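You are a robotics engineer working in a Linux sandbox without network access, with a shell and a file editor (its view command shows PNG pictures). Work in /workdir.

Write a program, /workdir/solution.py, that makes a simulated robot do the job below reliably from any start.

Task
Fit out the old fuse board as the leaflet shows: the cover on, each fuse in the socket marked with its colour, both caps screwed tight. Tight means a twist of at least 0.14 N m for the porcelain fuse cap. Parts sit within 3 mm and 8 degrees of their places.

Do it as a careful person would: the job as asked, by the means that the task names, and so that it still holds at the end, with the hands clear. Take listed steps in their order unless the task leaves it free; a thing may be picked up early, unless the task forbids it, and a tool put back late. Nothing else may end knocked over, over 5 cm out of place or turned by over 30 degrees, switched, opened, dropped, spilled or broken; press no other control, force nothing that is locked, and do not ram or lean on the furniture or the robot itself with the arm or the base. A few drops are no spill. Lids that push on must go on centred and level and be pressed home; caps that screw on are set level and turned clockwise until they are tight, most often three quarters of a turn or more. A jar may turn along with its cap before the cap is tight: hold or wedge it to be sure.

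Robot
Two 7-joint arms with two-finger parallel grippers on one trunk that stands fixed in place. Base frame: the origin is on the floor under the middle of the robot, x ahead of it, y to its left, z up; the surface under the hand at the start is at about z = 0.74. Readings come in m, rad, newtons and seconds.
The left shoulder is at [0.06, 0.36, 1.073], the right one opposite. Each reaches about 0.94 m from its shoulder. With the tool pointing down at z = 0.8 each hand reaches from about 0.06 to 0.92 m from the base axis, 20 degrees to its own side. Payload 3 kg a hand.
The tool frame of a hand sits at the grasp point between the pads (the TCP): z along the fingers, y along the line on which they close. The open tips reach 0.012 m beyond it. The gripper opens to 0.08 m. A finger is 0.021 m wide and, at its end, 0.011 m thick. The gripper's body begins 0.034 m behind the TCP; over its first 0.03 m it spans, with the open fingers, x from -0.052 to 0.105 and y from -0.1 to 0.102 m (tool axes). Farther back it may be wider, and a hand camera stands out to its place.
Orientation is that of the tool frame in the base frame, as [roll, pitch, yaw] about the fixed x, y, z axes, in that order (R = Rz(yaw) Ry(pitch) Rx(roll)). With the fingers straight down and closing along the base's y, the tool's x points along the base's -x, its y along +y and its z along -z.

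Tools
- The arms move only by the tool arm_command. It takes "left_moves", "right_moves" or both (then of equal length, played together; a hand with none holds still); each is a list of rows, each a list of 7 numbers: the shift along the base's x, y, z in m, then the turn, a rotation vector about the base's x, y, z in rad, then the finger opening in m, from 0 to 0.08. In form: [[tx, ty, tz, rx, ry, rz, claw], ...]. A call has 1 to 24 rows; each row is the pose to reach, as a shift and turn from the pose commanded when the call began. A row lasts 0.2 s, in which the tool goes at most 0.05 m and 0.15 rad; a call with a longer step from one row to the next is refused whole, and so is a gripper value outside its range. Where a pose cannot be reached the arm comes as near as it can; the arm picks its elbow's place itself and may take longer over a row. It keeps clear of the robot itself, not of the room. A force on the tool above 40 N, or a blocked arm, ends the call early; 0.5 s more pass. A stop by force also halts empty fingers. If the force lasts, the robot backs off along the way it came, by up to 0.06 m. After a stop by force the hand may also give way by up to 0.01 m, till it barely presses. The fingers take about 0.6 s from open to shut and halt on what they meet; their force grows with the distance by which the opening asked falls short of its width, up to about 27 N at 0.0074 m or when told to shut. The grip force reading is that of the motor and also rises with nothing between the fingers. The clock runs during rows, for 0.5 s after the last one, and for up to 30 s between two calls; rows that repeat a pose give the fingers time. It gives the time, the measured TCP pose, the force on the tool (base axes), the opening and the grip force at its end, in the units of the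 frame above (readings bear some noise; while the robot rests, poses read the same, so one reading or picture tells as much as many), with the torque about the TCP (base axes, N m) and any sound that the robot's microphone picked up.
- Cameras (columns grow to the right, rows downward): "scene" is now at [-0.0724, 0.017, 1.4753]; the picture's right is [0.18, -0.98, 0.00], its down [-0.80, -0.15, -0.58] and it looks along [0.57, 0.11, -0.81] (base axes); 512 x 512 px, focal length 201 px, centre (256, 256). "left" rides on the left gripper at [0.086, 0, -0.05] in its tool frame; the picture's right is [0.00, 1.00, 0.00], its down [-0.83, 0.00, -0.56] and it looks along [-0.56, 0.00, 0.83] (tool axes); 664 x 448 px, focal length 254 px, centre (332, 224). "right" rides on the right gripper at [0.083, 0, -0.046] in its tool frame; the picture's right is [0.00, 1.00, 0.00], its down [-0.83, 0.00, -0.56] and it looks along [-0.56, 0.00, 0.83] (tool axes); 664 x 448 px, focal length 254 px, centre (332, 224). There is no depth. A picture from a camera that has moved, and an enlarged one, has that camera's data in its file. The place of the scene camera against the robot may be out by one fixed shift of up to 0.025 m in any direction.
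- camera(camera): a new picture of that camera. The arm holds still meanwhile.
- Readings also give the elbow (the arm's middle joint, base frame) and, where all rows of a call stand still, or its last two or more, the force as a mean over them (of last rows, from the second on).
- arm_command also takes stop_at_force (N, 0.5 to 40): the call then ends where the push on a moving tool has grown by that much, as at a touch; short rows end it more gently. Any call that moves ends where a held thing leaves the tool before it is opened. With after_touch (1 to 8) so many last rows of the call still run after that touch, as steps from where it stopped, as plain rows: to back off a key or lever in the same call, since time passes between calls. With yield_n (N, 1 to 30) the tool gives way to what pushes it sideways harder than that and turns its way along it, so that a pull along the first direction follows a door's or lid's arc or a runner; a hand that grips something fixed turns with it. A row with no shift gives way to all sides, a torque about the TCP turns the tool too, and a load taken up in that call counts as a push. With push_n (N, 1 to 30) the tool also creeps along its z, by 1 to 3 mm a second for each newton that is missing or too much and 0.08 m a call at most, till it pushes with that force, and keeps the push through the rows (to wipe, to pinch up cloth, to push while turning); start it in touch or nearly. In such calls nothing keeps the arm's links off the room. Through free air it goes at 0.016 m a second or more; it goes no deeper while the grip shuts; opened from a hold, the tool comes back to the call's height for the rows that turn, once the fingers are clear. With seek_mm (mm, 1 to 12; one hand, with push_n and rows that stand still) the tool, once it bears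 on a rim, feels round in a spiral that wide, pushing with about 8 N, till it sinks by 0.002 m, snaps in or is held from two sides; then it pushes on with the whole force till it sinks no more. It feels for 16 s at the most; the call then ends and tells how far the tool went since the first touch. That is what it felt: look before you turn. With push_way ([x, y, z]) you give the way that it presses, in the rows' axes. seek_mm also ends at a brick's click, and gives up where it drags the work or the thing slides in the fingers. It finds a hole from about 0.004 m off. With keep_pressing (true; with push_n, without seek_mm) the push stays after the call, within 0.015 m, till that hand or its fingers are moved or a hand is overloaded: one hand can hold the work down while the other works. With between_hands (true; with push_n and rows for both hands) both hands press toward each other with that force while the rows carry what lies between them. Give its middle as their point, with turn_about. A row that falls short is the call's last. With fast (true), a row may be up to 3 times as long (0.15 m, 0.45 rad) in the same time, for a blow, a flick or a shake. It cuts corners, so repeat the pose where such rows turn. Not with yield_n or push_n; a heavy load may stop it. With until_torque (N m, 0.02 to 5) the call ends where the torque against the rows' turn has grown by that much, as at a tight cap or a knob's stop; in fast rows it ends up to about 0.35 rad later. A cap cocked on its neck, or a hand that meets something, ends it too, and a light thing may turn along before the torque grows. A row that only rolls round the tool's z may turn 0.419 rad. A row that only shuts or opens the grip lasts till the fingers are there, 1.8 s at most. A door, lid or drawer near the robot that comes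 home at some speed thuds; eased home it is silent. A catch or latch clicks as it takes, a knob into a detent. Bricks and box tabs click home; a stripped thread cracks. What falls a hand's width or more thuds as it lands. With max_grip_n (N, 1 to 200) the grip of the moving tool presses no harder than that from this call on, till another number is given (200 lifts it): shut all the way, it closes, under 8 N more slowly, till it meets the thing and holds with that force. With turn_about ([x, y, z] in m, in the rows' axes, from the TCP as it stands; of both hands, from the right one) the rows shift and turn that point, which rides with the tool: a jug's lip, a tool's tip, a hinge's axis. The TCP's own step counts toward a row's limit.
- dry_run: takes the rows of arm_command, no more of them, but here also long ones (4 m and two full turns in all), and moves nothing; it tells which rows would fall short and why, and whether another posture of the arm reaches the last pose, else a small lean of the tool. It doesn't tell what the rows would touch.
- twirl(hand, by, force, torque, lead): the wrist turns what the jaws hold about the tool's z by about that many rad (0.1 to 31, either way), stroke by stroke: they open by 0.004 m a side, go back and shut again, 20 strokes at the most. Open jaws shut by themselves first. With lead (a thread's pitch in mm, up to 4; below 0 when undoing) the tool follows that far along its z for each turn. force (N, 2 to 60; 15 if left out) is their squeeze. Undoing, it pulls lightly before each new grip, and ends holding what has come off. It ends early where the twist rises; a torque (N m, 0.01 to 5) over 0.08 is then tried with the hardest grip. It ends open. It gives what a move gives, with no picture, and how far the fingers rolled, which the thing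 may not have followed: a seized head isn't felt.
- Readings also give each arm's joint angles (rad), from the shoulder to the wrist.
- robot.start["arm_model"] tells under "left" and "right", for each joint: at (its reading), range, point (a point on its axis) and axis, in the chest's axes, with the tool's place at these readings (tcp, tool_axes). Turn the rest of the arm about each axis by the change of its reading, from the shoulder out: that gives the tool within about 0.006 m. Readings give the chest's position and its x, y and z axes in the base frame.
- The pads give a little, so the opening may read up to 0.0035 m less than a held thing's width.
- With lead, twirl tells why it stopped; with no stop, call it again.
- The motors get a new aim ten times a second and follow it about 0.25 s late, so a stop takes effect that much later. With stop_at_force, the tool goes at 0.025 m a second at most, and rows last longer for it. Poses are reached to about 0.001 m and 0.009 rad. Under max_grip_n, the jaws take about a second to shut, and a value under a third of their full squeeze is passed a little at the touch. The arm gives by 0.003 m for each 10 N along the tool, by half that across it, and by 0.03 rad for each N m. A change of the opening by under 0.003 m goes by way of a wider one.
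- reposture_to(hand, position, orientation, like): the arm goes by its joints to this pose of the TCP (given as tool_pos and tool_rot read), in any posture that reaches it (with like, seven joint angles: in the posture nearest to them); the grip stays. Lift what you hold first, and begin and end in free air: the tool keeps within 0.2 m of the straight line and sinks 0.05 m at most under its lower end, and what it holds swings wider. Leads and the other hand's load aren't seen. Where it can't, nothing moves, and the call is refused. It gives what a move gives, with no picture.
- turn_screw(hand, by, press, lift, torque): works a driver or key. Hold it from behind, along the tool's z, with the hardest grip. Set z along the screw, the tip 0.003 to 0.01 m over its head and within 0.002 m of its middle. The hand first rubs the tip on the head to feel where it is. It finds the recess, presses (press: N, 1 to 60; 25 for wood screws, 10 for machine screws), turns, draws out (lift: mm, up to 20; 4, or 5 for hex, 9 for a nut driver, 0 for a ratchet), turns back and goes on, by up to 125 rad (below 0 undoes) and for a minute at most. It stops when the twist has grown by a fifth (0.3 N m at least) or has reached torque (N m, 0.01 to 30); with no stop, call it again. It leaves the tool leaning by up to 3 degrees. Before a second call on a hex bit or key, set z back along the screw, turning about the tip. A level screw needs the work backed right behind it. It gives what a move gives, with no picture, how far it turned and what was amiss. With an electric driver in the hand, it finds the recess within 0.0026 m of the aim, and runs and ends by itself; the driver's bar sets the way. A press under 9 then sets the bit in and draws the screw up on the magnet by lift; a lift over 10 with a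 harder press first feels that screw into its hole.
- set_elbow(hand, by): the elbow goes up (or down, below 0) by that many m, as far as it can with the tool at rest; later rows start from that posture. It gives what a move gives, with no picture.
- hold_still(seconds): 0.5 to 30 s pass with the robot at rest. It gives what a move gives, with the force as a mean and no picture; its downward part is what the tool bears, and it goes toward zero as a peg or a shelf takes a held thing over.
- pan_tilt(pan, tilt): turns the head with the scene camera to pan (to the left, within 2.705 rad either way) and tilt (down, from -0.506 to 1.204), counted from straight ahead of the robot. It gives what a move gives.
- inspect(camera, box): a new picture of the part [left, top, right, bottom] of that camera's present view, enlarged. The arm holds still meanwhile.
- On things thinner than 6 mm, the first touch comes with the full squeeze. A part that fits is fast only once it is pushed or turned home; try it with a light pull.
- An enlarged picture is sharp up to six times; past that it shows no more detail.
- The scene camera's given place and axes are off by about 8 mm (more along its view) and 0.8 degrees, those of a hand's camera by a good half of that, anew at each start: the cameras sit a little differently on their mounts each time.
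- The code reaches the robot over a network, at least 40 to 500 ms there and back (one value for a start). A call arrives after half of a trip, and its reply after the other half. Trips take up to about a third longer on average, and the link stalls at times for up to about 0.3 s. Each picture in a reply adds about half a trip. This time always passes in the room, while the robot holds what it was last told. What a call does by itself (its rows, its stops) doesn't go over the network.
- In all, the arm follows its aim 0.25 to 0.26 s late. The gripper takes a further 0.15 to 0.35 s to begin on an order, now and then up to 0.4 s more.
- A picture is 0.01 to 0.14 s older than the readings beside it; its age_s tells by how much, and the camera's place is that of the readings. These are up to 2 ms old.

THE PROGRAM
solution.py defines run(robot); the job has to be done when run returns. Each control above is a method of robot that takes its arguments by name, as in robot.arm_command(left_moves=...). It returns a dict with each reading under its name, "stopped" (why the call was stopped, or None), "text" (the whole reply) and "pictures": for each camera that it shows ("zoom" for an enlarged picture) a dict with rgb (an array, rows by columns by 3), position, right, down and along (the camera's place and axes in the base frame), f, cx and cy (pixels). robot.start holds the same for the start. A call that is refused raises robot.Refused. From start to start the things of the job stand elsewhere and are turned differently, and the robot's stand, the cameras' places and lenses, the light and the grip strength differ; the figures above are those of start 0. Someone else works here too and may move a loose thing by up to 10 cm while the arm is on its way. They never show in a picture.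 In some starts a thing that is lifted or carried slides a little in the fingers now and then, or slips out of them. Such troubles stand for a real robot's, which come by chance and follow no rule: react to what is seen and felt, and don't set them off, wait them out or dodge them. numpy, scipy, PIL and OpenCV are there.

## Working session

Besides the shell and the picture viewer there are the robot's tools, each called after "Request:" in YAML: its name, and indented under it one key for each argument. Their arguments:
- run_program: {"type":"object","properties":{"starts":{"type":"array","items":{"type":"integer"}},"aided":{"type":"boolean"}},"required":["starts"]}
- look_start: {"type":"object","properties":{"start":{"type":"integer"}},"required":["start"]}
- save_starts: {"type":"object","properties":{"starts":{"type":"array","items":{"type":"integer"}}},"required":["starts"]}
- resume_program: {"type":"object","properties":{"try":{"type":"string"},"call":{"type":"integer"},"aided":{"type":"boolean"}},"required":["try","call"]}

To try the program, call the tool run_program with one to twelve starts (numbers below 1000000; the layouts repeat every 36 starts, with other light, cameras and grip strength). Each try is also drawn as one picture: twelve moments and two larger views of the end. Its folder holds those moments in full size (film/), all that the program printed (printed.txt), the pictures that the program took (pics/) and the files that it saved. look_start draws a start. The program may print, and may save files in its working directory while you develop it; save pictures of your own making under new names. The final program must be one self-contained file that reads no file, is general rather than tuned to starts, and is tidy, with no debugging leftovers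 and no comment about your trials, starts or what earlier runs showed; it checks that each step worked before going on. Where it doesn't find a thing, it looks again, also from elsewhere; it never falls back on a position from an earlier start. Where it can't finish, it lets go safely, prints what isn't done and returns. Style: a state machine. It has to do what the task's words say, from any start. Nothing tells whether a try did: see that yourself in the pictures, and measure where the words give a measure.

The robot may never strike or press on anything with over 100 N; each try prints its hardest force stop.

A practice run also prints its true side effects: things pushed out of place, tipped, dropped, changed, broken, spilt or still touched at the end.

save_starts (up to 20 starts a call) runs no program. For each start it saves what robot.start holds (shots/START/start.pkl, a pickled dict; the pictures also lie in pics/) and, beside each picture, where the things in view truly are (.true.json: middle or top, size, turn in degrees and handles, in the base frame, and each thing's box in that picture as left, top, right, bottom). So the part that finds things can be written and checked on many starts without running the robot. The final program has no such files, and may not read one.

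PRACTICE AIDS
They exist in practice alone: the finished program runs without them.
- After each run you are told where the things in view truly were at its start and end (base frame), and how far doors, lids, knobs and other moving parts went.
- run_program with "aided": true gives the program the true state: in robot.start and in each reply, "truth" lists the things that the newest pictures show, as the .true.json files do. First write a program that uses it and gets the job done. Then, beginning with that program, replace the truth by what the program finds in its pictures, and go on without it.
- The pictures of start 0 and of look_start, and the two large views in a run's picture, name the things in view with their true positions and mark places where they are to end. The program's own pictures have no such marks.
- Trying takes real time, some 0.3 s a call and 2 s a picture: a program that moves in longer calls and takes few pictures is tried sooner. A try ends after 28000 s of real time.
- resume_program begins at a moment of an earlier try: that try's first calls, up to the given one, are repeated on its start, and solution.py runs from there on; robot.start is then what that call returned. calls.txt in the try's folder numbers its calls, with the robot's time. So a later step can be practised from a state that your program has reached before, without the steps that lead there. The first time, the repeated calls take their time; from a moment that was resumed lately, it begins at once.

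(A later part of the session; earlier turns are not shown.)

```bash
cd /workdir; cat src/c_detect.py src/d_scene.py
```

```text
# For each kind: its telling materials (the first shows when it is upright), the height and the radius of that
# patch, and the turns to try.
CUES = {
    "board": (["slate"], 0.02, 0.09, np.arange(0, 360, 10)),
    "cover": (["brown"], 0.025, 0.055, np.arange(0, 180, 10)),
    "stand": (["blue"], 0.04, 0.016, np.arange(0, 180, 10)),
    "green fuse": (["green"], 0.034, 0.014, [0]),
    "red fuse": (["red"], 0.034, 0.014, [0]),
    "cap": (["porcelain", "brass"], 0.026, 0.017, [0]),
}
CELL = 0.003
GRID = np.stack(np.meshgrid(np.arange(0.1, 1.15, CELL), np.arange(-0.9, 0.65, CELL), [0.0]), -1)[:, :, 0]
DISC = np.array([spot for spot in product(np.linspace(-1, 1, 29), repeat=2) if np.hypot(*spot) <= 1])
CUBE = np.array(list(product(np.linspace(-1, 1, 9), repeat=3)))
SQUARE = CUBE[CUBE[:, 2] == 0]
ON_TABLE = np.array([0.01, 0.01, 0.004, 0, 0, 0.2])


def patches(views, materials, radius, heights, known=()):
    """Where at these heights most pictures show these materials unexpectedly, the clearest place first."""
    narrow, wide = ((int(factor * radius / CELL) | 1,) * 2 for factor in (1.7, 5))
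    grounds = [view.explained(known) for view in views]
    images = [np.dstack([np.max([view.map(name) - ground for name in materials], axis=0, initial=0), ground])
              for view, ground in zip(views, grounds)]
    levels, layers = [GRID + (TABLE + height) * UP for height in heights], []
    for level in levels:
        plans = [sample(image, view.project(level)) for view, image in zip(views, images)]
        plan, ground = cv2.split(np.sort(plans, axis=0)[len(views) // 2])
        patch = cv2.blur(cv2.blur(plan, narrow), narrow) - 0.7 * cv2.blur(plan, wide)
        layers.append((patch, patch * cv2.blur(ground, wide) ** 2))
    patch, strength = np.max(layers, axis=0)
    places = np.choose(np.argmax(layers, axis=0)[0][..., None], levels)
    peaks = (patch == cv2.dilate(patch, np.ones(narrow))) & (strength > 0.005)
    return places[peaks][np.argsort(-strength[peaks])]


def by_colour(views, kind, poses, lattice, known=()):
    """A thing in each of these poses, shifted within the lattice to suit the pictures' colours; the best first."""
    nudges = lattice * (0.01 + 0.3 * CUES[kind][2])
    first = Thing(kind, poses[0])
    globe = first.middle + np.linalg.norm(first.points - first.middle, axis=1).max() * unit(CUBE)
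    matches = 0
    for view in views:
        middle, ground = view.project(first.middle), view.explained(known)
        probes = middle + np.linalg.norm(view.project(globe) - middle, axis=1).max() * DISC
        drawn = []
        for pose in poses:
            outlines = view.outlines(Thing(kind, pose))
            names = np.array([""] + [entry[0] for entry in outlines] + [""])
            drawn.append(names.take(look_up(view.draw(outlines), probes[None])[0], mode="clip"))
        shifted = probes[:, None] + view.project(first.middle + nudges) - middle
        matches = matches + 0.4 * sample(ground, shifted).sum(0)  # a part stands free
        for name in {material for material, _ in SHAPES[kind]}:
            gain = view.map(name) * (2 if name in ("red", "green") else 1) - ground
            matches = matches + np.float32(np.array(drawn) == name) @ sample(gain, shifted)
    return [Thing(kind, frame(nudges[matches[k].argmax()]) @ poses[k]) for k in np.argsort(-matches.max(1))]


def share_in_view(view, thing):
    return float(view.shows(thing.points[None]).mean())


def bare_share(view, thing, shrink):
    """How much of the thing's shrunken outline the picture shows as bare table."""
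    points = thing.middle + shrink * (thing.points - thing.middle)
    return float(sample(view.map("table"), view.project(points[None])).mean())


def detect(view, kind):
    """The things of one kind that a picture shows upright on the table, the surest first."""
    materials, height, radius, turns = CUES[kind]
    slack = ON_TABLE * (1, 1, 1, 1, 1, len(turns) > 1)
    found = []
    for place in patches([view], materials[:1], radius, [height])[:3 if len(turns) > 1 else 6]:
        thing = by_colour([view], kind, [frame(place - height * UP, np.radians(turn) * UP) for turn in turns], SQUARE)[0]
        if share_in_view(view, thing) > 0.6:
            fit(thing, [view], slack, 0.005 + 0.1 * radius)
            sight = thing.at - view.pose[:3, 3]
            thing.pose = frame(sight * (TABLE - thing.at[2]) / sight[2]) @ thing.pose
            found.append(thing)
    return sorted(found, key=lambda thing: -thing.score)


def survey_maps(views):
    """Two maps of the table, 1 where it is bare, -1 where not, 0 where unseen: by the pictures' mean, and by any."""
    points = GRID + TABLE * UP
    bare = np.array([sample(view.map("table"), view.project(points)) for view in views])
    seen = np.array([view.shows(points) for view in views])
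    return (2 * bare - seen).sum(0) / np.maximum(seen.sum(0), 1), 2 * bare.max(0) - seen.max(0)


def cells(points):
    return (points[..., :2] - GRID[0, 0, :2]) / CELL


def find_leaflets(views, plans, in_front):
    """The leaflets that face a point, found by the notch of their width that they leave in the bare table."""
    step = 0.005
    span = np.arange(-140, 141) * step
    patch = np.stack(np.meshgrid(span + 0.55, span, [0.0]), -1)[:, :, 0]
    depth, side = np.meshgrid(np.arange(-12, 13) * step, np.abs(np.arange(-50, 51)) * step)
    edge = np.float32(-np.sign(depth) * (np.abs(depth) < 0.027) * (side < 0.208))
    ends = np.float32((depth > 0) * (side > 0.213) * (side < 0.242))
    found = []
    for angle in np.radians(np.arange(-90, 91, 2)):
        points = apply(spin(angle), patch)
        edge_fit, ends_fit = (cv2.filter2D(sample(plan, cells(points)), -1, kernel / np.abs(kernel).sum())
                              for plan, kernel in zip(plans, (edge, ends)))
        score = (edge_fit + 0.3 * ends_fit) * (edge_fit > 0.55) * (ends_fit > 0.2)
        score *= patch[..., 0] > apply(spin(-angle), in_front)[0] + 0.05
        peaks = (score == cv2.dilate(score, np.ones((41, 41)))) & (score > 0.75)
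        found += [Thing("leaflet", frame(foot + TABLE * UP, angle * UP) @ frame((0.0965, 0, 0)), value)
                  for foot, value in zip(points[peaks], score[peaks])]
    return apart([leaflet for leaflet in found if all(bare_share(view, leaflet, 0.9) < 0.2 for view in views)], 0.4)


def apart(things, gap):
    """The things without those that lie near a surer one."""
    kept = []
    for thing in sorted(things, key=lambda thing: -thing.score):
        if all(distance(thing.middle[:2], other.middle[:2]) > gap for other in kept):
            kept.append(thing)
    return kept


# ---------------------------------------------------------------- what stands on the table

GLIMPSED, FAINT, SURE = 0.25, 0.4, 0.6  # match scores: enough at close range, worth a closer look, beyond doubt
FLAT = np.array([0.01, 0.01, 0, 0, 0, 0.1])
RESTING = np.array([0.01, 0.01, 0.002, 0, 0, 0.2])
LEANING = np.array([0.01, 0.01, 0.01, 0.3, 0.3, 0.3])
LOOSE_KINDS = "cover", "green fuse", "red fuse", "cap", "stand"


class Scene:
    """The board with what is fitted to it, the leaflets, and the loose things."""

    def __init__(self, board):
        self.board = board
        self.labels = "green", "red"
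        self.fitted = {}
        self.leaflets, self.loose = [], []
        self.bare = np.zeros(GRID.shape[:2], np.float32)

    def survey(self, views):
        """Take stock from whole pictures of the board's surroundings."""
        spots = apply(self.board.pose, np.array([[(x + shift, LABEL_Y, SLAB_TOP) for x in SOCKET_X]
                                                 for shift in (-18, 18)]) * MM)
        greenness = sum(sample(view.map("green") - view.map("red"), view.project(spots)).sum(0) for view in views)
        self.labels = ("green", "red") if greenness[0] > greenness[1] else ("red", "green")
        self.reshape_board()
        plans = survey_maps(views)
        self.bare = plans[0]
        self.leaflets = find_leaflets(views, plans, self.board.at)
        for view in views:
            self.note(view)

    def note(self, view):
        """Bring the things that stand upright on the table up to date with a whole picture."""
        self.loose = [thing for thing in self.loose if bare_share(view, thing, 0.5) < 0.75]
        for thing in chain(*(detect(view, kind) for kind in LOOSE_KINDS)):
            if thing.score > SURE and not self.behind_fixtures(view, thing):
                self.loose = [old for old in self.loose if old.kind != thing.kind or distance(old.at, thing.at) > 0.02]
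            if thing.score > FAINT and not self.behind_fixtures(view, thing):
                self.loose.append(thing)
        self.loose = apart(self.loose, 0.027)

    def behind_fixtures(self, view, thing):
        return any(view.covers(fixture, thing.at) for fixture in [self.board, *self.leaflets])

    def settle(self, part):
        """Enter a part that was seen well, in place of all that was taken to be there."""
        outline = cKDTree(np.vstack([part.points, part.middle])[:, :2])
        self.loose = [thing for thing in self.loose if outline.query(thing.middle[:2])[0] > 0.009] + [part]

    def suspects(self, views, kind):
        """Places on the table or on the board where the pictures hint at a part of this kind."""
        for view, leaflet in product(views, self.leaflets):
            view.hide(leaflet.points)
        over_board = (np.abs(apply(inverse(self.board.pose), GRID)[..., :2]) < (0.11, 0.075)).all(-1, keepdims=True)
        tallest = max(Thing(kind, stance).middle[2] for stance in stances(kind)) + 0.01
        heights = [np.where(over_board, height, min(height, tallest)) for height in np.arange(0.012, 0.1, 0.01)]
        materials, _, radius, _ = CUES[kind]
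        return patches(views, materials, radius, heights, self.known)

    def identify(self, views, kind, place, likely):
        """The part near this place, in whichever pose fits all pictures best; the likely one is tried as well."""
        middle = Thing(kind, UPRIGHT).middle
        turns = Rotation.random(1500 if kind == "cover" else 300, random_state=0).as_rotvec()
        guesses = by_colour(views, kind, [frame(place, turn) @ frame(-middle) for turn in turns], CUBE, self.known)[:6]
        guesses += [Thing(kind, guess.pose @ frame(middle, (np.pi, 0, 0)) @ frame(-middle)) for guess in guesses]
        for guess, within in product([*guesses, likely], (0.01, 0.004)):
            fit(guess, views, LEANING, within, behind=self.board)
        return max((guess for guess in [*guesses, likely] if not self.is_taken(guess)), default=Thing(kind, UPRIGHT),
                   key=lambda thing: thing.support * (1.3 if thing is likely else 1))

    @property
    def known(self):
        return [thing for thing in self.loose if thing.kind == "stand" and thing.score > SURE] + [self.board]

    def is_taken(self, part):
        """Does this lie where a part already sits on the board?"""
        fitted = [Thing(kind, self.place_on_board(label, PARTS[kind].seat)) for label, kind in self.fitted.items()]
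        return any(distance(other.middle, part.middle) < (0.025 if other.kind == part.kind else 0.012)
                   for other in fitted)

    def follow_board(self, *views):
        """Fit the board anew, wherever in the pictures it now is; tells whether it was found."""
        nearby = (frame((x, y, 0)) @ self.board.pose for x, y in product((0, -0.014, 0.014), repeat=2))
        for poses in (lambda: nearby, lambda: [board.pose for board in detect(views[-1], "board")]):
            for pose in poses():
                board = fit(Thing("board", pose, shape=self.board.shape), views, FLAT, 0.008)
                if board.score > SURE:
                    self.board = board
                    return True
        return False

    def place_on_board(self, label, height):
        """The pose over the socket with this label, or between both sockets for None."""
        x = SOCKET_X[self.labels.index(label)] if label else 0
        return self.board.pose @ frame((x * MM, SOCKET_Y * MM, height))

    def reshape_board(self):
        """Let the board's shape include the parts on it."""
        self.board.shape = board_shape(self.labels, covered=None in self.fitted)
        for label in set(self.fitted) - {None}:
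            kind = self.fitted[label]
            seat = inverse(self.board.pose) @ self.place_on_board(label, PARTS[kind].seat)
            pieces = [(material, apply(seat, points)) for material, points in SHAPES[kind]]
            self.board.shape += [(material, np.maximum(points, (-1, -1, RIM_TOP * MM)))
                                 for material, points in pieces if points[:, 2].max() > RIM_TOP * MM]

    def obstacles(self, but=None):
        return np.vstack([thing.points for thing in [self.board, *self.leaflets, *self.loose] if thing is not but])

    def free_spots(self, radius, but=None):
        """Places on the table with nothing within this radius, the nearest to the board first."""
        size = int(2 * (radius + 0.01) / CELL) | 1
        spots = GRID[::10, ::10][cv2.blur(self.bare, (size, size))[::10, ::10] > 0.85] + TABLE * UP
        spots = spots[cKDTree(self.obstacles(but)[:, :2]).query(spots[:, :2])[0] > radius + 0.02]
        return sorted(spots, key=lambda spot: distance(spot, self.board.at))
```

```bash
cd /workdir; cat src/e_arm.py src/f_plan.py
```

```text
# ---------------------------------------------------------------- moving

ROW_SHIFT, ROW_TURN, MAX_ROWS = 0.045, 0.14, 24
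TOUCH, STEP = 4, 0.004  # the force that counts as a touch, and the length of a careful step
OVER_ALL = 1.05  # a height of the TCP at which the hand clears the leaflets
MOST_WINDING = 0.7
# The hand as boxes (low and high corner, tool axes, y >= 0); the fingers' y counts from the pad's face.
FINGER_BOXES = np.array([[(-11, 0, -9), (11, 12, 12)], [(-11, 2, -34), (11, 25, -9)]]) * MM
BODY_BOXES = np.array([[(-31, 0, -105), (31, 103, -34)], [(-53, 0, -90), (0, 55, -38)],
                       [(0, 0, -80), (106, 22, -34)], [(-52, 0, -270), (52, 52, -105)],
                       [(-80, 0, -145), (0, 82, -105)]]) * MM


def step_between(start, end):
    return np.r_[end[:3, 3] - start[:3, 3], rotvec(end @ inverse(start))]


def lowest(pose, boxes):
    """The height of these boxes' lowest corner over the TCP."""
    up = np.array([pose[2, 0], -abs(pose[2, 1]), pose[2, 2]])
    return (boxes.mean(1) @ up - np.ptp(boxes, axis=1) / 2 @ np.abs(up)).min()


def least_gap(pose, boxes, points):
    """The least distance of these points from the boxes of a hand in this pose."""
    local = apply(inverse(pose), points)
    local[:, 1] = np.abs(local[:, 1])
    outside = np.maximum(np.abs(local[:, None] - boxes.mean(1)) - np.ptp(boxes, axis=1) / 2, 0)
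    return np.sqrt((outside ** 2).sum(-1).min(initial=1))


class Arm:
    """One arm with its hand and camera. readings, the robot's latest, is shared with the other arm."""

    def __init__(self, robot, side, readings):
        self.robot, self.side, self.readings = robot, side, readings
        model = robot.start["arm_model"][side]
        self.shoulder = np.add(readings["chest position"], np.array(model["point"][0]) @ readings["chest axes"])
        self.mirror = np.sign(np.dot(model["axis"][6], model["tool_axes"][2]))  # the arms are mirror images
        low, high = model["range"][6]
        self.mid_roll, self.half_roll = -self.mirror * (low + high) / 2, (high - low) / 2
        self.resting = pointing_down(self.shoulder + (0.17, 0.19 * np.sign(self.shoulder[1]), 0.03), 0.0)
        self.opening = 0.08
        self.mount = np.zeros(6)
        self.calibrated = False
        self.spoilt = []  # tool poses that came to nothing
        self.first_view = View(robot.start["pictures"][side], self.pose, self.gap, self.mount)
        self.camera = inverse(self.pose) @ self.first_view.given

    @property
    def pose(self):
        turn = Rotation.from_euler("xyz", self.readings[f"{self.side}_tool_rot"])
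        return frame(self.readings[f"{self.side}_tool_pos"], turn.as_rotvec())

    @property
    def gap(self):
        return self.readings[f"{self.side}_opening"]

    @property
    def twist(self):
        return self.readings[f"{self.side}_ft_torque"][2]

    @property
    def height(self):
        return self.pose[2, 3]

    @property
    def roll(self):
        return self.split(self.pose)[6]

    @property
    def joints(self):
        return self.readings[f"{self.side}_joint angles"]

    # -- what the arm can reach, and what it would touch

    def bearing(self, point):
        return np.arctan2(point[1] - self.shoulder[1], point[0] - self.shoulder[0])

    def split(self, pose):
        """A tool pose as bearing and distance from the shoulder, height, lean, and roll from mid range."""
        at, lean = pose[:3, 3], swing(-UP, pose[:3, 2])
        ahead = -(frame(turn=-lean) @ pose)[:3, 0]
        roll = wrap(np.arctan2(ahead[1], ahead[0]) - self.bearing(at) - self.mid_roll)
        return np.r_[self.bearing(at), distance(at[:2], self.shoulder[:2]), at[2], lean, roll]

    def join(self, values):
        bearing, out, height, *lean, roll = values
        at = *(self.shoulder[:2] + out * np.array([np.cos(bearing), np.sin(bearing)])), height
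        return frame(at, lean) @ pointing_down((0, 0, 0), bearing + self.mid_roll + roll)

    def wrist(self, pose):
        along = pose[:3, 2]
        flange = pose[:3, 3] - 0.207 * along
        out = flange - self.shoulder
        return flange - 0.088 * unit(out - (out @ along) * along)

    def forearm(self, pose):
        """Points inside the forearm: along it, in its bulge beside the wrist, and where the wrist may hang lowest."""
        wrist, along = self.wrist(pose), pose[:3, 2]
        out = wrist - self.shoulder
        length, left = np.linalg.norm(out), unit(np.cross(UP, out))
        dip = 0.21 + np.arccos(min(1, length / 0.786 + 0.0606 / length))
        hinge = unit(np.cross(apply(frame(turn=dip * left), out), along))
        return np.vstack([wrist - np.outer((0, 0.1, 0.2), unit(out)),
                          wrist + 0.05 * self.mirror * np.sign(hinge @ left) * hinge,
                          pose[:3, 3] - 0.207 * along - 0.09 * (UP - along[2] * along)])

    def overreach(self, pose):
        """By how much the pose is too far from the shoulder, and too near (scaled down, for wider margins)."""
        wrist = self.wrist(pose) - self.shoulder
        length = np.linalg.norm(wrist)
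        by_other_arm = 0.29 - distance(backed(pose, 0.1)[:2, 3], self.shoulder[:2] * (1, -1))
        return max(length - 0.711, by_other_arm), 0.4 * max(0.185 - length, 0.13 - np.linalg.norm(wrist[:2]))

    def within_reach(self, pose):
        """The pose, moved level to or from the shoulder as far as the arm asks."""
        outward = unit((pose[:3, 3] - self.shoulder) * (1, 1, 0))
        for _ in range(60):
            far, near = self.overreach(pose)
            if max(far, near) < -0.02:
                break
            pose = frame(0.01 * np.sign(near - far) * outward) @ pose
        return pose

    def clearance(self, pose, points, opening=None, load=None):
        """The least distance of hand and forearm from these points, and of the hand's body from the table.

        The fingers count if their opening is given, and so does a load (its points in the tool's axes)."""
        boxes = BODY_BOXES if opening is None else np.vstack([BODY_BOXES, FINGER_BOXES + (0, opening / 2, 0)])
        if load is not None:
            boxes = np.vstack([boxes, [(load.min(0), load.max(0))]])
        if pose[2, 3] + lowest(pose, boxes) < TABLE + 0.002:
            return -1.0
        points = points[((points - pose[:3, 3]) ** 2).sum(1) < 0.16]
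        forearm = self.forearm(pose)
        return min(least_gap(pose, boxes, points), pose[2, 3] + lowest(pose, BODY_BOXES) - TABLE + 0.001,
                   np.sqrt(((points[:, None] - forearm) ** 2).sum(-1).min(initial=1)) - 0.085,
                   forearm[:, 2].min() - TABLE - 0.075)

    def path(self, poses, step):
        """Close poses from the first of these through the others, round the shoulder and within the wrist's range."""
        found = []
        for start, end in zip(map(self.split, poses), map(self.split, poses[1:])):
            length = np.linalg.norm((end - start) * (max(start[1], end[1]), 1, 1, 0.25, 0.25, 0.25, 0.25))
            found += map(self.join, np.linspace(start, end, int(length / step) + 2)[1:])
        return found

    def viewpoint(self, target, roll=0.0):
        """A tool pose over all things from which the camera faces the target, or as nearly as the arm can."""
        poses = []
        for tilt in (-0.2, 0.0, 0.2, 0.4):
            pose = pointing_down((0, 0, OVER_ALL), self.bearing(target) + roll, tilt)
            camera = pose @ self.camera
            seen = camera[:3, 3] + camera[:3, 2] * (target[2] - camera[2, 3]) / camera[2, 2]
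            poses.append(frame(target - seen) @ pose)
        return self.within_reach(min(poses, key=lambda pose: max(*self.overreach(pose), -0.03)))

    # -- commands

    def call(self, control, **arguments):
        reply = getattr(self.robot, control)(**arguments)
        self.readings.update(reply)
        return reply

    def rows(self, rows, **options):
        """Play rows of shift and turn; tells whether the call was stopped."""
        moves = [[*map(float, row), float(self.opening)] for row in rows]
        return bool(self.call("arm_command", **{f"{self.side}_moves": moves}, **options)["stopped"])

    def go(self, *poses, pace=1.0, **options):
        """Move through these poses; tells whether the move was stopped or fell short."""
        ahead = self.path([self.pose, *poses], 0.005)
        while ahead:
            start, rows = self.pose, [np.zeros(6)]
            steps = [step_between(start, pose) for pose in ahead]
            for done, step in enumerate(steps, 1):
                following = (steps[done] if done < len(steps) else np.inf) - rows[-1]
                if np.linalg.norm(following[:3]) > ROW_SHIFT * pace or np.linalg.norm(following[3:]) > ROW_TURN:
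                    rows.append(step)
                    if len(rows) > MAX_ROWS or np.linalg.norm(step[3:]) > 2.9:
                        break
            if self.rows(rows[1:], **options) or self.way_to(ahead[done - 1]) is None:
                return True
            ahead = ahead[done:]
        return False

    def way_to(self, pose):
        """The shift and turn to a pose that the tool should be at or near; None if it is not."""
        step = step_between(self.pose, pose)
        return step if np.linalg.norm(step[:3]) < 0.015 and np.linalg.norm(step[3:]) < 0.12 else None

    def creep(self, pose, share=1.0, down=0.0):
        """Go slowly this share of the way to a near pose, and down; tells whether something was touched."""
        step = self.way_to(pose)
        if step is None:
            raise Setback("the arm fell short of its pose")
        step = share * step - (0, 0, down, 0, 0, 0)
        count = int(np.linalg.norm(step[:3]) / 0.0015) + 1
        return self.rows(np.linspace(0 * step, step, count + 1)[1:], stop_at_force=TOUCH)

    def sink(self, pose, height):
        """Come down on a pose from this height over it; tells whether something was touched.

        Poses scatter, so misses count by half."""
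        heights, step = np.linspace(height, 0, int(height / (2 * STEP)) + 1, endpoint=False, retstep=True)
        return (self.go(raised(pose, height), stop_at_force=TOUCH)
                or any(self.creep(raised(pose, left), 0.5, -step) for left in heights))

    def screw(self, angle, step, lead=0.0, **options):
        """Turn clockwise (back, below 0) in rows of this step, sinking by lead per turn; tells whether stopped."""
        angles = np.linspace(0, angle, int(np.ceil(abs(angle) / step)) + 1)[1:]
        return self.rows([(0, 0, -lead * a / (2 * np.pi), 0, 0, -a) for a in angles], **options)

    def reposture(self, pose):
        """Go by the joints to high over this pose, and end with the elbow straight up."""
        pose = self.within_reach(raised(pose, OVER_ALL + 0.07 - pose[2, 3]))
        first, last = self.bearing(self.wrist(pose)), -self.split(pose)[6] - self.mid_roll
        with suppress(self.robot.Refused):
            self.call("reposture_to", hand=self.side, position=pose[:3, 3].tolist(),
                      orientation=Rotation.from_matrix(pose[:3, :3]).as_euler("xyz").tolist(),
                      like=[float(self.mirror * first), 0, 0, self.joints[3], 0, 1, float(self.mirror * last)])

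    def unwind(self):
        """Moves that go round in circles wind the first joint up against the third; undo that."""
        if abs(self.mirror * self.joints[0] - self.bearing(self.wrist(self.pose))) > MOST_WINDING:
            self.go(self.within_reach(raised(self.pose, OVER_ALL + 0.07 - self.height)))
            self.reposture(self.pose)

    def grip(self, opening):
        self.opening = opening
        self.rows([np.zeros(6)])

    def look(self, zoom_on=None):
        """A new picture: the whole view, or enlarged so that it just holds these points."""
        if zoom_on is None:
            picture = self.robot.camera(camera=self.side)["pictures"][self.side]
        else:
            whole = self.first_view
            pixels = whole.project(apply(whole.tool @ inverse(self.pose), zoom_on))
            size = np.array(whole.rgb.shape[1::-1])
            half = size / 2 * np.clip((np.ptp(pixels, axis=0) / size).max() * 1.2, 0.25, 1)
            middle = np.clip((pixels.min(0) + pixels.max(0)) / 2, half, size - half)
            box = [int(value) for value in (*(middle - half), *(middle + half))]
            picture = self.robot.inspect(camera=self.side, box=box)["pictures"]["zoom"]
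        return View(picture, self.pose, self.gap, self.mount)


# ---------------------------------------------------------------- the parts and how to hold them

@dataclass(frozen=True)
class Part:
    width: float  # between the pads
    tips: float  # height of the finger tips over its foot, to carry it
    tips_home: float  # the same, to press or screw it home
    seat: float  # height of its foot over the table when it is home
    entry: float  # height of its foot over the seat where it first comes near the board's parts
    spins: int  # how many turns about its axis are tried; each leaves it looking the same
    lean: float  # if it leans more than this in its place, it is taken out again
    likeness: float = SURE  # the least match score, seen from close by


FUSE = Part(0.0215, 0.024, 0.035, 0.029, 0.034, 24, 0.35)
PARTS = {"cover": Part(0.054, 0.007, 0.014, 0.021, 0.042, 2, 0.1, FAINT), "green fuse": FUSE, "red fuse": FUSE,
         "cap": Part(0.034, 0.007, 0.013, 0.0525, 0.027, 24, 0.13, 0.5)}
THREAD_DEPTH, THREAD_PITCH, TIGHT_TWIST = 0.0085, 0.0036, 0.19
MID_STROKE, STROKE = 1.15, 2.5  # the wrist screws in the part of its range that keeps the camera off the trunk
TILTS = 0, 0.2, -0.2, 0.3, -0.3, 0.4, -0.4, 0.5, -0.5, 0.6, 0.75
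LEAST_DIP = 0.3  # of the fingers' direction
HOVER, SPARE_OPENING, ROOMY, LONGEST_SLIDE = 0.06, 0.014, 0.025, 0.025


@dataclass(eq=False)
class Grip:
    hold: np.ndarray  # the tool's pose in the part's axes
    width: float
    cost: float
    fits: bool = True  # False: the fingers would be where the board is

    @property
    def opening(self):
        return self.width + SPARE_OPENING


@dataclass(eq=False)
class Plan:
    cost: float
    arm: Arm
    grip: Grip
    pick: np.ndarray
    spot: np.ndarray = None  # where the part is to be put down on the way; None if it goes straight to the board
    setbacks: int = 0  # since the part was gripped


def holding_at(tips, tilt=0.0, offset=0.0, yaw=0.0):
    """A hold that has the lowest corner of the fingers at this height, and the TCP this far along x."""
    hold = pointing_down((offset, 0, 0), yaw, tilt)
    return raised(hold, tips - lowest(hold, FINGER_BOXES))


def cover_grips():
    """Across its width, upright or overturned; by a corner of its side; and through its holes."""
    _, _, on_side, on_top = stances("cover")
    part, found = PARTS["cover"], []
    for tilt, offset in product(TILTS, (0, 0.025, -0.025, 0.045, -0.045)):
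        hold = holding_at(part.tips + 0.015 * abs(tilt), tilt, offset)  # a tilted palm must stay over its long top
        cost = 1.5 * abs(tilt) + 10 * abs(offset)
        found += [Grip(hold, part.width, cost), Grip(inverse(on_top) @ hold, part.width, cost + 2, False)]
    found += [Grip(holding_at(part.tips_home + 0.004, tilt), part.width, 1.5) for tilt in (0, 0.3, -0.3)]
    for tilt, yaw in product((0.75, 0.5, -0.5), (0, np.pi)):
        hold = inverse(on_side) @ spin(yaw) @ holding_at(0.03, tilt, np.sign(tilt) * 0.054)
        found.append(Grip(hold, 0.036, 2, False))
    for tilt, (offset, width, cost) in product(TILTS, ((0, 0.0225, 1), (0.056, 0.011, 1.4), (-0.056, 0.011, 1.4))):
        found.append(Grip(holding_at(0.019, tilt, offset, np.pi / 2), width, cost + abs(tilt), False))
    return found + [Grip(spin(np.pi / 2) @ holding_at(0.023, 0.8, 0.005), 0.0225, 2, False)]


def round_grips(kind):
    """From above: upright; standing on its head; and lying on its side, across it or else by both ends."""
    _, lying, _, on_head = stances(kind)
    part, length, found = PARTS[kind], on_head[2, 3], []
    for tilt, higher in product(TILTS, (0, 1)):  # higher up, it may be taken out of a corner
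        tips = part.tips_home + 0.002 if higher else part.tips
        found += [Grip(holding_at(tips, tilt), part.width, higher + 1.5 * abs(tilt)),
                  Grip(inverse(on_head) @ holding_at(tips - 0.003, tilt), part.width, higher + 2, False)]
        for yaw in (0, np.pi):
            hold = inverse(lying) @ holding_at(0.004 + 0.0025 * higher, tilt, lying[0, 3] + part.tips + 0.014, yaw)
            fits = workable(raised(hold, TABLE + part.seat))
            found.append(Grip(hold, part.width, higher + 2 + abs(tilt) / 2, fits))
    for yaw, along, tilt in product((0, np.pi), (0.014, length - 0.003), (0, 0.3, -0.3, 0.6, -0.6)):
        hold = inverse(lying) @ holding_at(0.0065, tilt, lying[0, 3] + along, yaw)
        found.append(Grip(hold, part.width, 4 + abs(tilt) / 2, False))
    for yaw, aside, tips in product((-np.pi / 2, np.pi / 2), (0, -0.005, 0.005), (0.004, 0.007)):
        hold = inverse(lying) @ frame((0, aside, 0)) @ holding_at(tips, yaw=yaw)
        found.append(Grip(hold, length, 2.5 + 100 * (abs(aside) + tips), False))
    return found


def grips(kind):
    """The ways to hold a part that keep the palm off it, the plainest first."""
    found = cover_grips() if kind == "cover" else round_grips(kind)
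    points = Thing(kind, UPRIGHT).points
    return sorted((grip for grip in found if least_gap(grip.hold, BODY_BOXES, points) > 0.001), key=lambda grip: grip.cost)


def workable(pose):
    """Do the fingers point down and close about level, with the hand over the table?"""
    return (pose[2, 2] < -LEAST_DIP and abs(pose[2, 1]) < 0.5
            and pose[2, 3] + lowest(pose, np.vstack([BODY_BOXES, FINGER_BOXES])) > TABLE + 0.002)


def tool_poses(kind, where, hold):
    """The workable tool poses that hold a part resting there."""
    angles = np.linspace(0, 2 * np.pi, PARTS[kind].spins, endpoint=False)
    if kind != "cover":  # count from the turn at which the fingers close level
        angles += np.arctan2(where[2, 1], where[2, 0])
    return [pose for pose in (where @ spin(angle) @ hold for angle in angles) if workable(pose)]


def best_pose(arm, poses, obstacles, opening=None):
    """The cost of the best of these tool poses, and that pose; None if the arm can take none of them."""
    best, roll_now = (np.inf, None), arm.roll
    for pose in poses:
        roll = arm.split(pose)[6]
        strain = max(*arm.overreach(pose), *arm.overreach(raised(pose, 0.04)))
        inward = pose[:2, 2] @ unit(arm.shoulder - pose[:3, 3])[:2]
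        cost = 0.06 * abs(roll) + 0.03 * abs(roll - roll_now) + 25 * max(0, strain + 0.015)
        cost += 3 * max(0, 0.22 - distance((pose @ arm.camera)[:2, 3], arm.shoulder[:2]))
        cost += 2 * abs(pose[2, 1]) + 2 * max(0, inward - 0.4) + 3 * max(0, pose[2, 2] + 0.6)
        failures = sum(max(0, 1 - np.linalg.norm((pose - other) * (1, 1, 1, 20))) for other in arm.spoilt)
        cost += failures
        if cost < best[0] and strain < 0 and abs(roll) < arm.half_roll - 0.3 and failures < 1.2:
            gap = min(arm.clearance(backed(pose, back), obstacles, opening) for back in (0, HOVER / 2, HOVER))
            cost += max(0, 1 - gap / ROOMY)
            if gap > 0.003 and cost < best[0]:
                best = cost, pose
    return best
```

```bash
cd /workdir; sed -n 1,330p src/g_job.py
```

```text
# ---------------------------------------------------------------- the job

STEPS = ("cover", None), ("green fuse", "green"), ("red fuse", "red"), ("cap", "green"), ("cap", "red")
LOOKOUTS = np.array([(x, y, TABLE) for x, y in
                     ((0.6, -0.2), (0.5, 0.15), (0.8, 0.0), (0.8, -0.35), (0.45, -0.55), (0.35, -0.2))])
SIDES = -1.1, 0.0, 1.1  # rolls of the hand that show a thing from three sides
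LEAST_SUPPORT = 25
ARMS_LENGTH = 1.0
PATIENCE = 12  # setbacks in one step
IN_HAND = np.array([0.003, 0.001, 0.004, 0.01, 0.06, 0.01])
IN_PLACE = np.array([0.002, 0.002, 0.005, 0.12, 0.12, 0])


class Job:
    """A state machine: each state is a method that returns the next. A Setback leads to recover."""

    def __init__(self, robot):
        self.robot = robot
        readings = dict(robot.start)
        self.arms = [Arm(robot, side, readings) for side in ("right", "left")]
        self.first_views = [arm.first_view for arm in self.arms]
        self.scene = None
        self.steps = list(STEPS)
        self.grips = grips(self.kind)
        self.target = None  # the step's part as it was last seen at rest
        self.plan = None
        self.in_hand = None  # the pose of the held part in the tool's axes
        self.last_place = None  # where to begin a search
        self.proud = 0.0  # how far over its seat the part was last seen
        self.presses = 0  # how often it was worked home since it was put in
        self.tight = False
        self.setbacks = 0
        self.given_up = False

    def run(self):
        state = self.find_board
        while state:
            try:
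                state = state()
            except (Setback, self.robot.Refused) as trouble:
                print(f"Setback in {state.__name__}: {trouble}")
                self.setbacks += 1
                state = None if state == self.finish else self.finish if self.given_up else self.recover
            if self.setbacks > PATIENCE and not self.given_up:
                state = self.give_up

    # -- states

    def find_board(self):
        self.rise(self.arms[0])
        self.rest(self.arms[1])
        for view in chain(self.first_views, map(self.look_at, LOOKOUTS)):
            boards = detect(view, "board")
            if boards and boards[0].score > SURE:
                self.scene = Scene(boards[0])
                return self.survey
        raise Setback("the board is nowhere to be seen")

    def survey(self):
        """Look at the board from three sides and from close by: take stock, and fit the camera's mount."""
        arm, scene = self.arm, self.scene
        views, self.first_views, sights = self.first_views, [], []
        for roll in SIDES:
            views.append(self.look_at(scene.board.at + 0.03 * UP, roll))
            sights.append(arm.look(scene.board.points))
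        self.fit_mount(sights, 0.015)
        scene.survey(views)
        for roll in (1.7, 0.6):
            pose = arm.within_reach(pointing_down(scene.board.at + 0.14 * UP, arm.bearing(scene.board.at) + roll))
            if arm.clearance(pose, scene.obstacles(), arm.opening) > 0.01:
                self.travel(pose)
                sights.append(arm.look())
        self.fit_mount(sights, 0.006)
        arm.calibrated = True
        return self.prepare if self.target else self.choose

    def choose(self):
        """Take the surest of the known things that could be the step's part."""
        parts = [thing for thing in self.scene.loose if thing.kind == self.kind and thing.score > SURE]
        self.target = max(parts, key=lambda thing: thing.score, default=None)
        self.last_place = self.scene.board.at
        return self.prepare if self.target else self.search

    def search(self):
        """Look round the table for the step's part, however it rests, and examine all that might be it."""
        def worth_a_look(place):
            return (any(distance(place, arm.shoulder) < ARMS_LENGTH for arm in self.arms)
                    and all(distance(place, other) > 0.02 for other in examined))

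        scene, examined = self.scene, []
        for spot in [self.last_place, scene.board.at, *LOOKOUTS]:
            views = [self.look_at(spot, roll) for roll in SIDES]
            scene.follow_board(*views)
            for view in views:
                scene.note(view)
            places = [place for place in scene.suspects(views, self.kind) if worth_a_look(place)][:3]
            places.append(Thing(self.kind, self.seat_pose).middle)
            ranks = [distance(place, self.last_place) + 0.06 * rank for rank, place in enumerate(places)]
            for place in filter(worth_a_look, np.array(places)[np.argsort(ranks)]):
                examined.append(place)
                self.target = self.examine(place)
                if self.target:
                    return self.check if self.sits_level(self.target) else self.prepare
        self.setbacks += PATIENCE // 2
        raise Setback(f"the {self.kind} is nowhere to be seen")

    def prepare(self):
        """Settle which arm takes the part, how, and whether it must be put down on the way."""
        scene, part = self.scene, self.target
        scene.settle(part)
        picks = self.picks()
        self.plan = self.cheapest([plan for plan in picks if plan.grip.fits]) or self.detour(picks)
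        if not self.plan:  # try again without the doubtful things, and with the poses that once failed
            known, scene.loose = scene.loose, [thing for thing in scene.loose if thing.score > SURE or thing is part]
            spoilt, self.arm.spoilt = self.arm.spoilt, []
            return self.prepare if scene.loose != known or spoilt else self.drag
        self.change_to(self.plan.arm)
        return self.approach if self.arm.calibrated else self.survey

    def drag(self):
        """Where the fingers cannot get round the part, draw it into the open with their shut tips."""
        arm, pose, shift = next(self.drags(), (None, None, None))
        if not arm:
            self.setbacks += PATIENCE // 4
            raise Setback(f"there is no way to take the {self.kind} where it is")
        self.change_to(arm)
        if not arm.calibrated:
            return self.survey
        arm.unwind()
        arm.opening = 0
        self.travel(raised(pose, HOVER))
        if arm.sink(raised(pose, -2 * STEP), 4 * STEP):
            arm.rows(np.linspace(np.zeros(6), (*shift, 0, 0, 0), 16), push_n=TOUCH, push_way=[0, 0, -1])
        arm.go(raised(arm.pose, HOVER), pace=0.3)
        self.last_place = self.target.middle + shift
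        self.setbacks += 1
        return self.search

    def approach(self):
        """Go over the part and see whether all is still as planned."""
        arm, plan, scene, known = self.arm, self.plan, self.scene, self.target
        arm.unwind()
        arm.opening = plan.grip.opening
        self.travel(backed(plan.pick, HOVER))
        view = arm.look()
        scene.loose.remove(known)
        scene.follow_board(view)
        scene.note(view)
        guesses = [thing for thing in [known, *scene.loose]
                   if thing.kind == self.kind and distance(thing.at, known.at) < 0.6 * known.radius]
        part = max((self.refit(guess, view) for guess in guesses), key=lambda thing: thing.score)
        if part.score < FAINT:
            raise Setback(f"the {self.kind} is not where it was seen")
        self.target = part
        scene.settle(part)
        pick = best_pose(arm, tool_poses(self.kind, part.pose, plan.grip.hold), scene.obstacles(part), arm.opening)[1]
        if pick is None:
            self.setbacks += 1
            arm.spoilt.append(plan.pick)
            return self.prepare
        plan.pick = pick
        return self.grasp

    def grasp(self):
        """Go down round the part, look once more, shut the fingers and lift."""
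        arm, plan = self.arm, self.plan
        hold = inverse(self.target.pose) @ plan.pick
        self.reach_down(plan.pick)
        part = self.refit(self.target, arm.look(self.target.points))
        if part.score < GLIMPSED or distance((part.pose @ hold)[:3, 3], plan.pick[:3, 3]) > 0.005:
            raise Setback(f"the {self.kind} is not between the fingers")
        arm.creep(part.pose @ hold)
        self.in_hand = inverse(hold)
        self.in_hand[::2, 3] = (inverse(arm.pose) @ part.pose)[::2, 3]
        self.scene.loose.remove(self.target)
        arm.grip(0)
        self.check_hold()
        self.presses = 0
        if arm.go(raised(arm.pose, 0.01), stop_at_force=2 * TOUCH):
            self.let_go(plan.grip.opening)
            raise Setback(f"the {self.kind} does not come free")
        arm.go(arm.within_reach(raised(arm.pose, HOVER - 0.01)))
        return self.carry

    def carry(self):
        """Bring the part over its place, and measure both it and the board there."""
        arm, scene = self.arm, self.scene
        self.check_hold()
        above = LONGEST_SLIDE + STEP + (self.part.entry if self.plan.spot is None else 0)
        goal = self.goal
        self.travel(raised(self.tool_for(goal), above))
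        if self.plan.spot is not None:
            return self.put_down
        if not scene.follow_board(self.look_past_part()) and not self.plan.setbacks:
            raise Setback("the board is not seen where it was")
        if distance(self.goal[:3, 3], goal[:3, 3]) > 0.01:
            return self.carry
        self.measure_hold()
        return self.insert

    def set_aside(self):
        """Find a free spot for the held part: in a good stance if the hold allows it, else as it hangs."""
        plan = replace(self.plan, grip=replace(self.plan.grip, hold=inverse(self.in_hand)))
        height = max(0.02, Thing(self.kind, self.in_hand).points[:, 2].max())
        hanging = [(0, pointing_down(spot + height * UP, self.arm.bearing(spot)) @ self.in_hand)
                   for spot in self.scene.free_spots(self.held.radius)[:40]]
        self.plan = self.detour([plan]) or self.cheapest([plan], hanging) or self.plan
        if self.plan.spot is None:
            raise Setback(f"there is no room to put the {self.kind} down")
        return self.carry

    def put_down(self):
        """Set the part on the table, to take it anew from there."""
        down = self.tool_for(self.goal)
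        self.measure_hold()
        with suppress(Setback):
            down = self.tool_for(self.goal)
        self.arm.sink(raised(down, -0.002), 3 * STEP)
        self.last_place = self.held.middle
        self.setbacks += 1
        self.let_go(self.plan.grip.opening)
        return self.finish if self.given_up else self.search

    def insert(self):
        """Lower the part into its place; where it catches, feel for the way in."""
        arm = self.arm
        home = self.tool_for(self.goal)
        deepest = home[2, 3] + (THREAD_DEPTH if self.kind == "cap" else 0)
        limit = deepest - 0.003
        if self.kind != "cover":  # the fingers stop short of the socket's rim
            limit = max(limit, TABLE + RIM_TOP * MM - lowest(home, FINGER_BOXES) + 0.002)
            deepest = max(deepest, limit)
        arm.sink(raised(home, limit - home[2, 3]), home[2, 3] + self.part.entry + 2 * STEP - limit)
        self.check_hold()
        if arm.height > deepest + 0.0025:
            self.feel_in()
        if arm.height > deepest + 0.005:
            arm.go(raised(arm.pose, 0.03))
            raise Setback(f"the {self.kind} did not go in")
        self.let_go(self.plan.grip.opening)
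        return self.check

    def check(self):
        """See from two sides how the part sits, and what it still needs."""
        if max(self.arm.overreach(self.over_seat(HOVER, 0.0))) > -0.005:
            self.change_to(self.board_arm)
        if not self.arm.calibrated:
            return self.survey
        views = []
        for roll in (0.4, 1.8):
            self.travel(self.arm.within_reach(self.over_seat(HOVER, self.arm.mirror * roll)))
            views.append(self.arm.look())
        if not self.scene.follow_board(*views):
            raise Setback("the board is not where it was")
        self.target = part = self.seen_in_place(views)
        if part.score < self.part.likeness:
            raise Setback(f"the {self.kind} is not in its place")
        self.proud = part.at[2] - self.seat_pose[2, 3]
        if self.sits_level(part) and self.proud < 0.002 and (self.tight or self.kind != "cap"):
            return self.next_step
        self.setbacks += 1
        if self.kind == "cap" and self.proud < THREAD_DEPTH + 0.002 and self.sits_level(part):
            return self.tighten
        return self.seat if self.sits_level(part) and self.presses < 3 else self.prepare

    def seat(self):
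        """Take hold again, higher up, and work the part home."""
        self.arm.opening = opening = self.part.width + SPARE_OPENING
        pose = self.over_seat(self.proud, self.arm.mirror * (0.25, 1.8)[self.setbacks % 2])
        if self.kind == "cover":
            pose = raised(self.tool_for(self.seat_pose, holding_at(self.part.tips_home)), self.proud)
        self.reach_down(pose)
        self.arm.creep(pose)
        self.arm.grip(0)
        self.feel_in()
        self.presses += 1
        self.let_go(opening)
        return self.check

    def tighten(self):
        """Screw the cap down stroke by stroke, slowly near its end, until its twist rises."""
        arm = self.arm
        arm.opening = opening = self.part.width + 0.01
        proud, first_roll = self.proud, arm.mirror * MID_STROKE + STROKE / 2
        self.reach_down(self.over_seat(proud, first_roll))
        while proud > -THREAD_PITCH:
            arm.creep(self.over_seat(max(proud, 0), first_roll))
            arm.grip(0)
            step = 0.3 if proud > THREAD_PITCH * STROKE / (2 * np.pi) + 0.001 else 0.125
            if arm.screw(STROKE, step, THREAD_PITCH * (proud > 0), until_torque=0.12) and self.twist_home():
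                self.tight = True
                break
            turned = first_roll - arm.roll
            proud -= THREAD_PITCH * max(turned, 1) / (2 * np.pi)
            arm.grip(opening)
            arm.screw(-turned, 0.4)
        self.let_go(opening)
        return self.check

    def next_step(self):
        kind, label = self.steps.pop(0)
        self.scene.fitted[label] = kind
        self.scene.reshape_board()
        self.plan, self.tight, self.setbacks = None, False, 0
        self.arm.spoilt.clear()
        if not self.steps:
            return self.finish
        self.grips = grips(self.kind)
        return self.choose

    def recover(self):
        """After a setback: get clear, and go on from what is seen of the place where it happened."""
        arm = self.arm
        self.last_place = arm.pose[:3, 3] * (1, 1, 0) + TABLE * UP
        if not self.holding:
            self.let_go(max(arm.opening, 0.04))
        if not self.scene:
            return self.find_board
        if self.holding:
            self.scene.follow_board(self.look_at(self.scene.board.at))
            self.plan.setbacks += 1
            return self.carry if self.plan.setbacks < 2 else self.set_aside
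        if self.plan:
            arm.spoilt.append(self.plan.pick)
        if not arm.calibrated:
            self.scene.follow_board(self.look_at(self.scene.board.at))
        return self.search if arm.calibrated else self.survey
```

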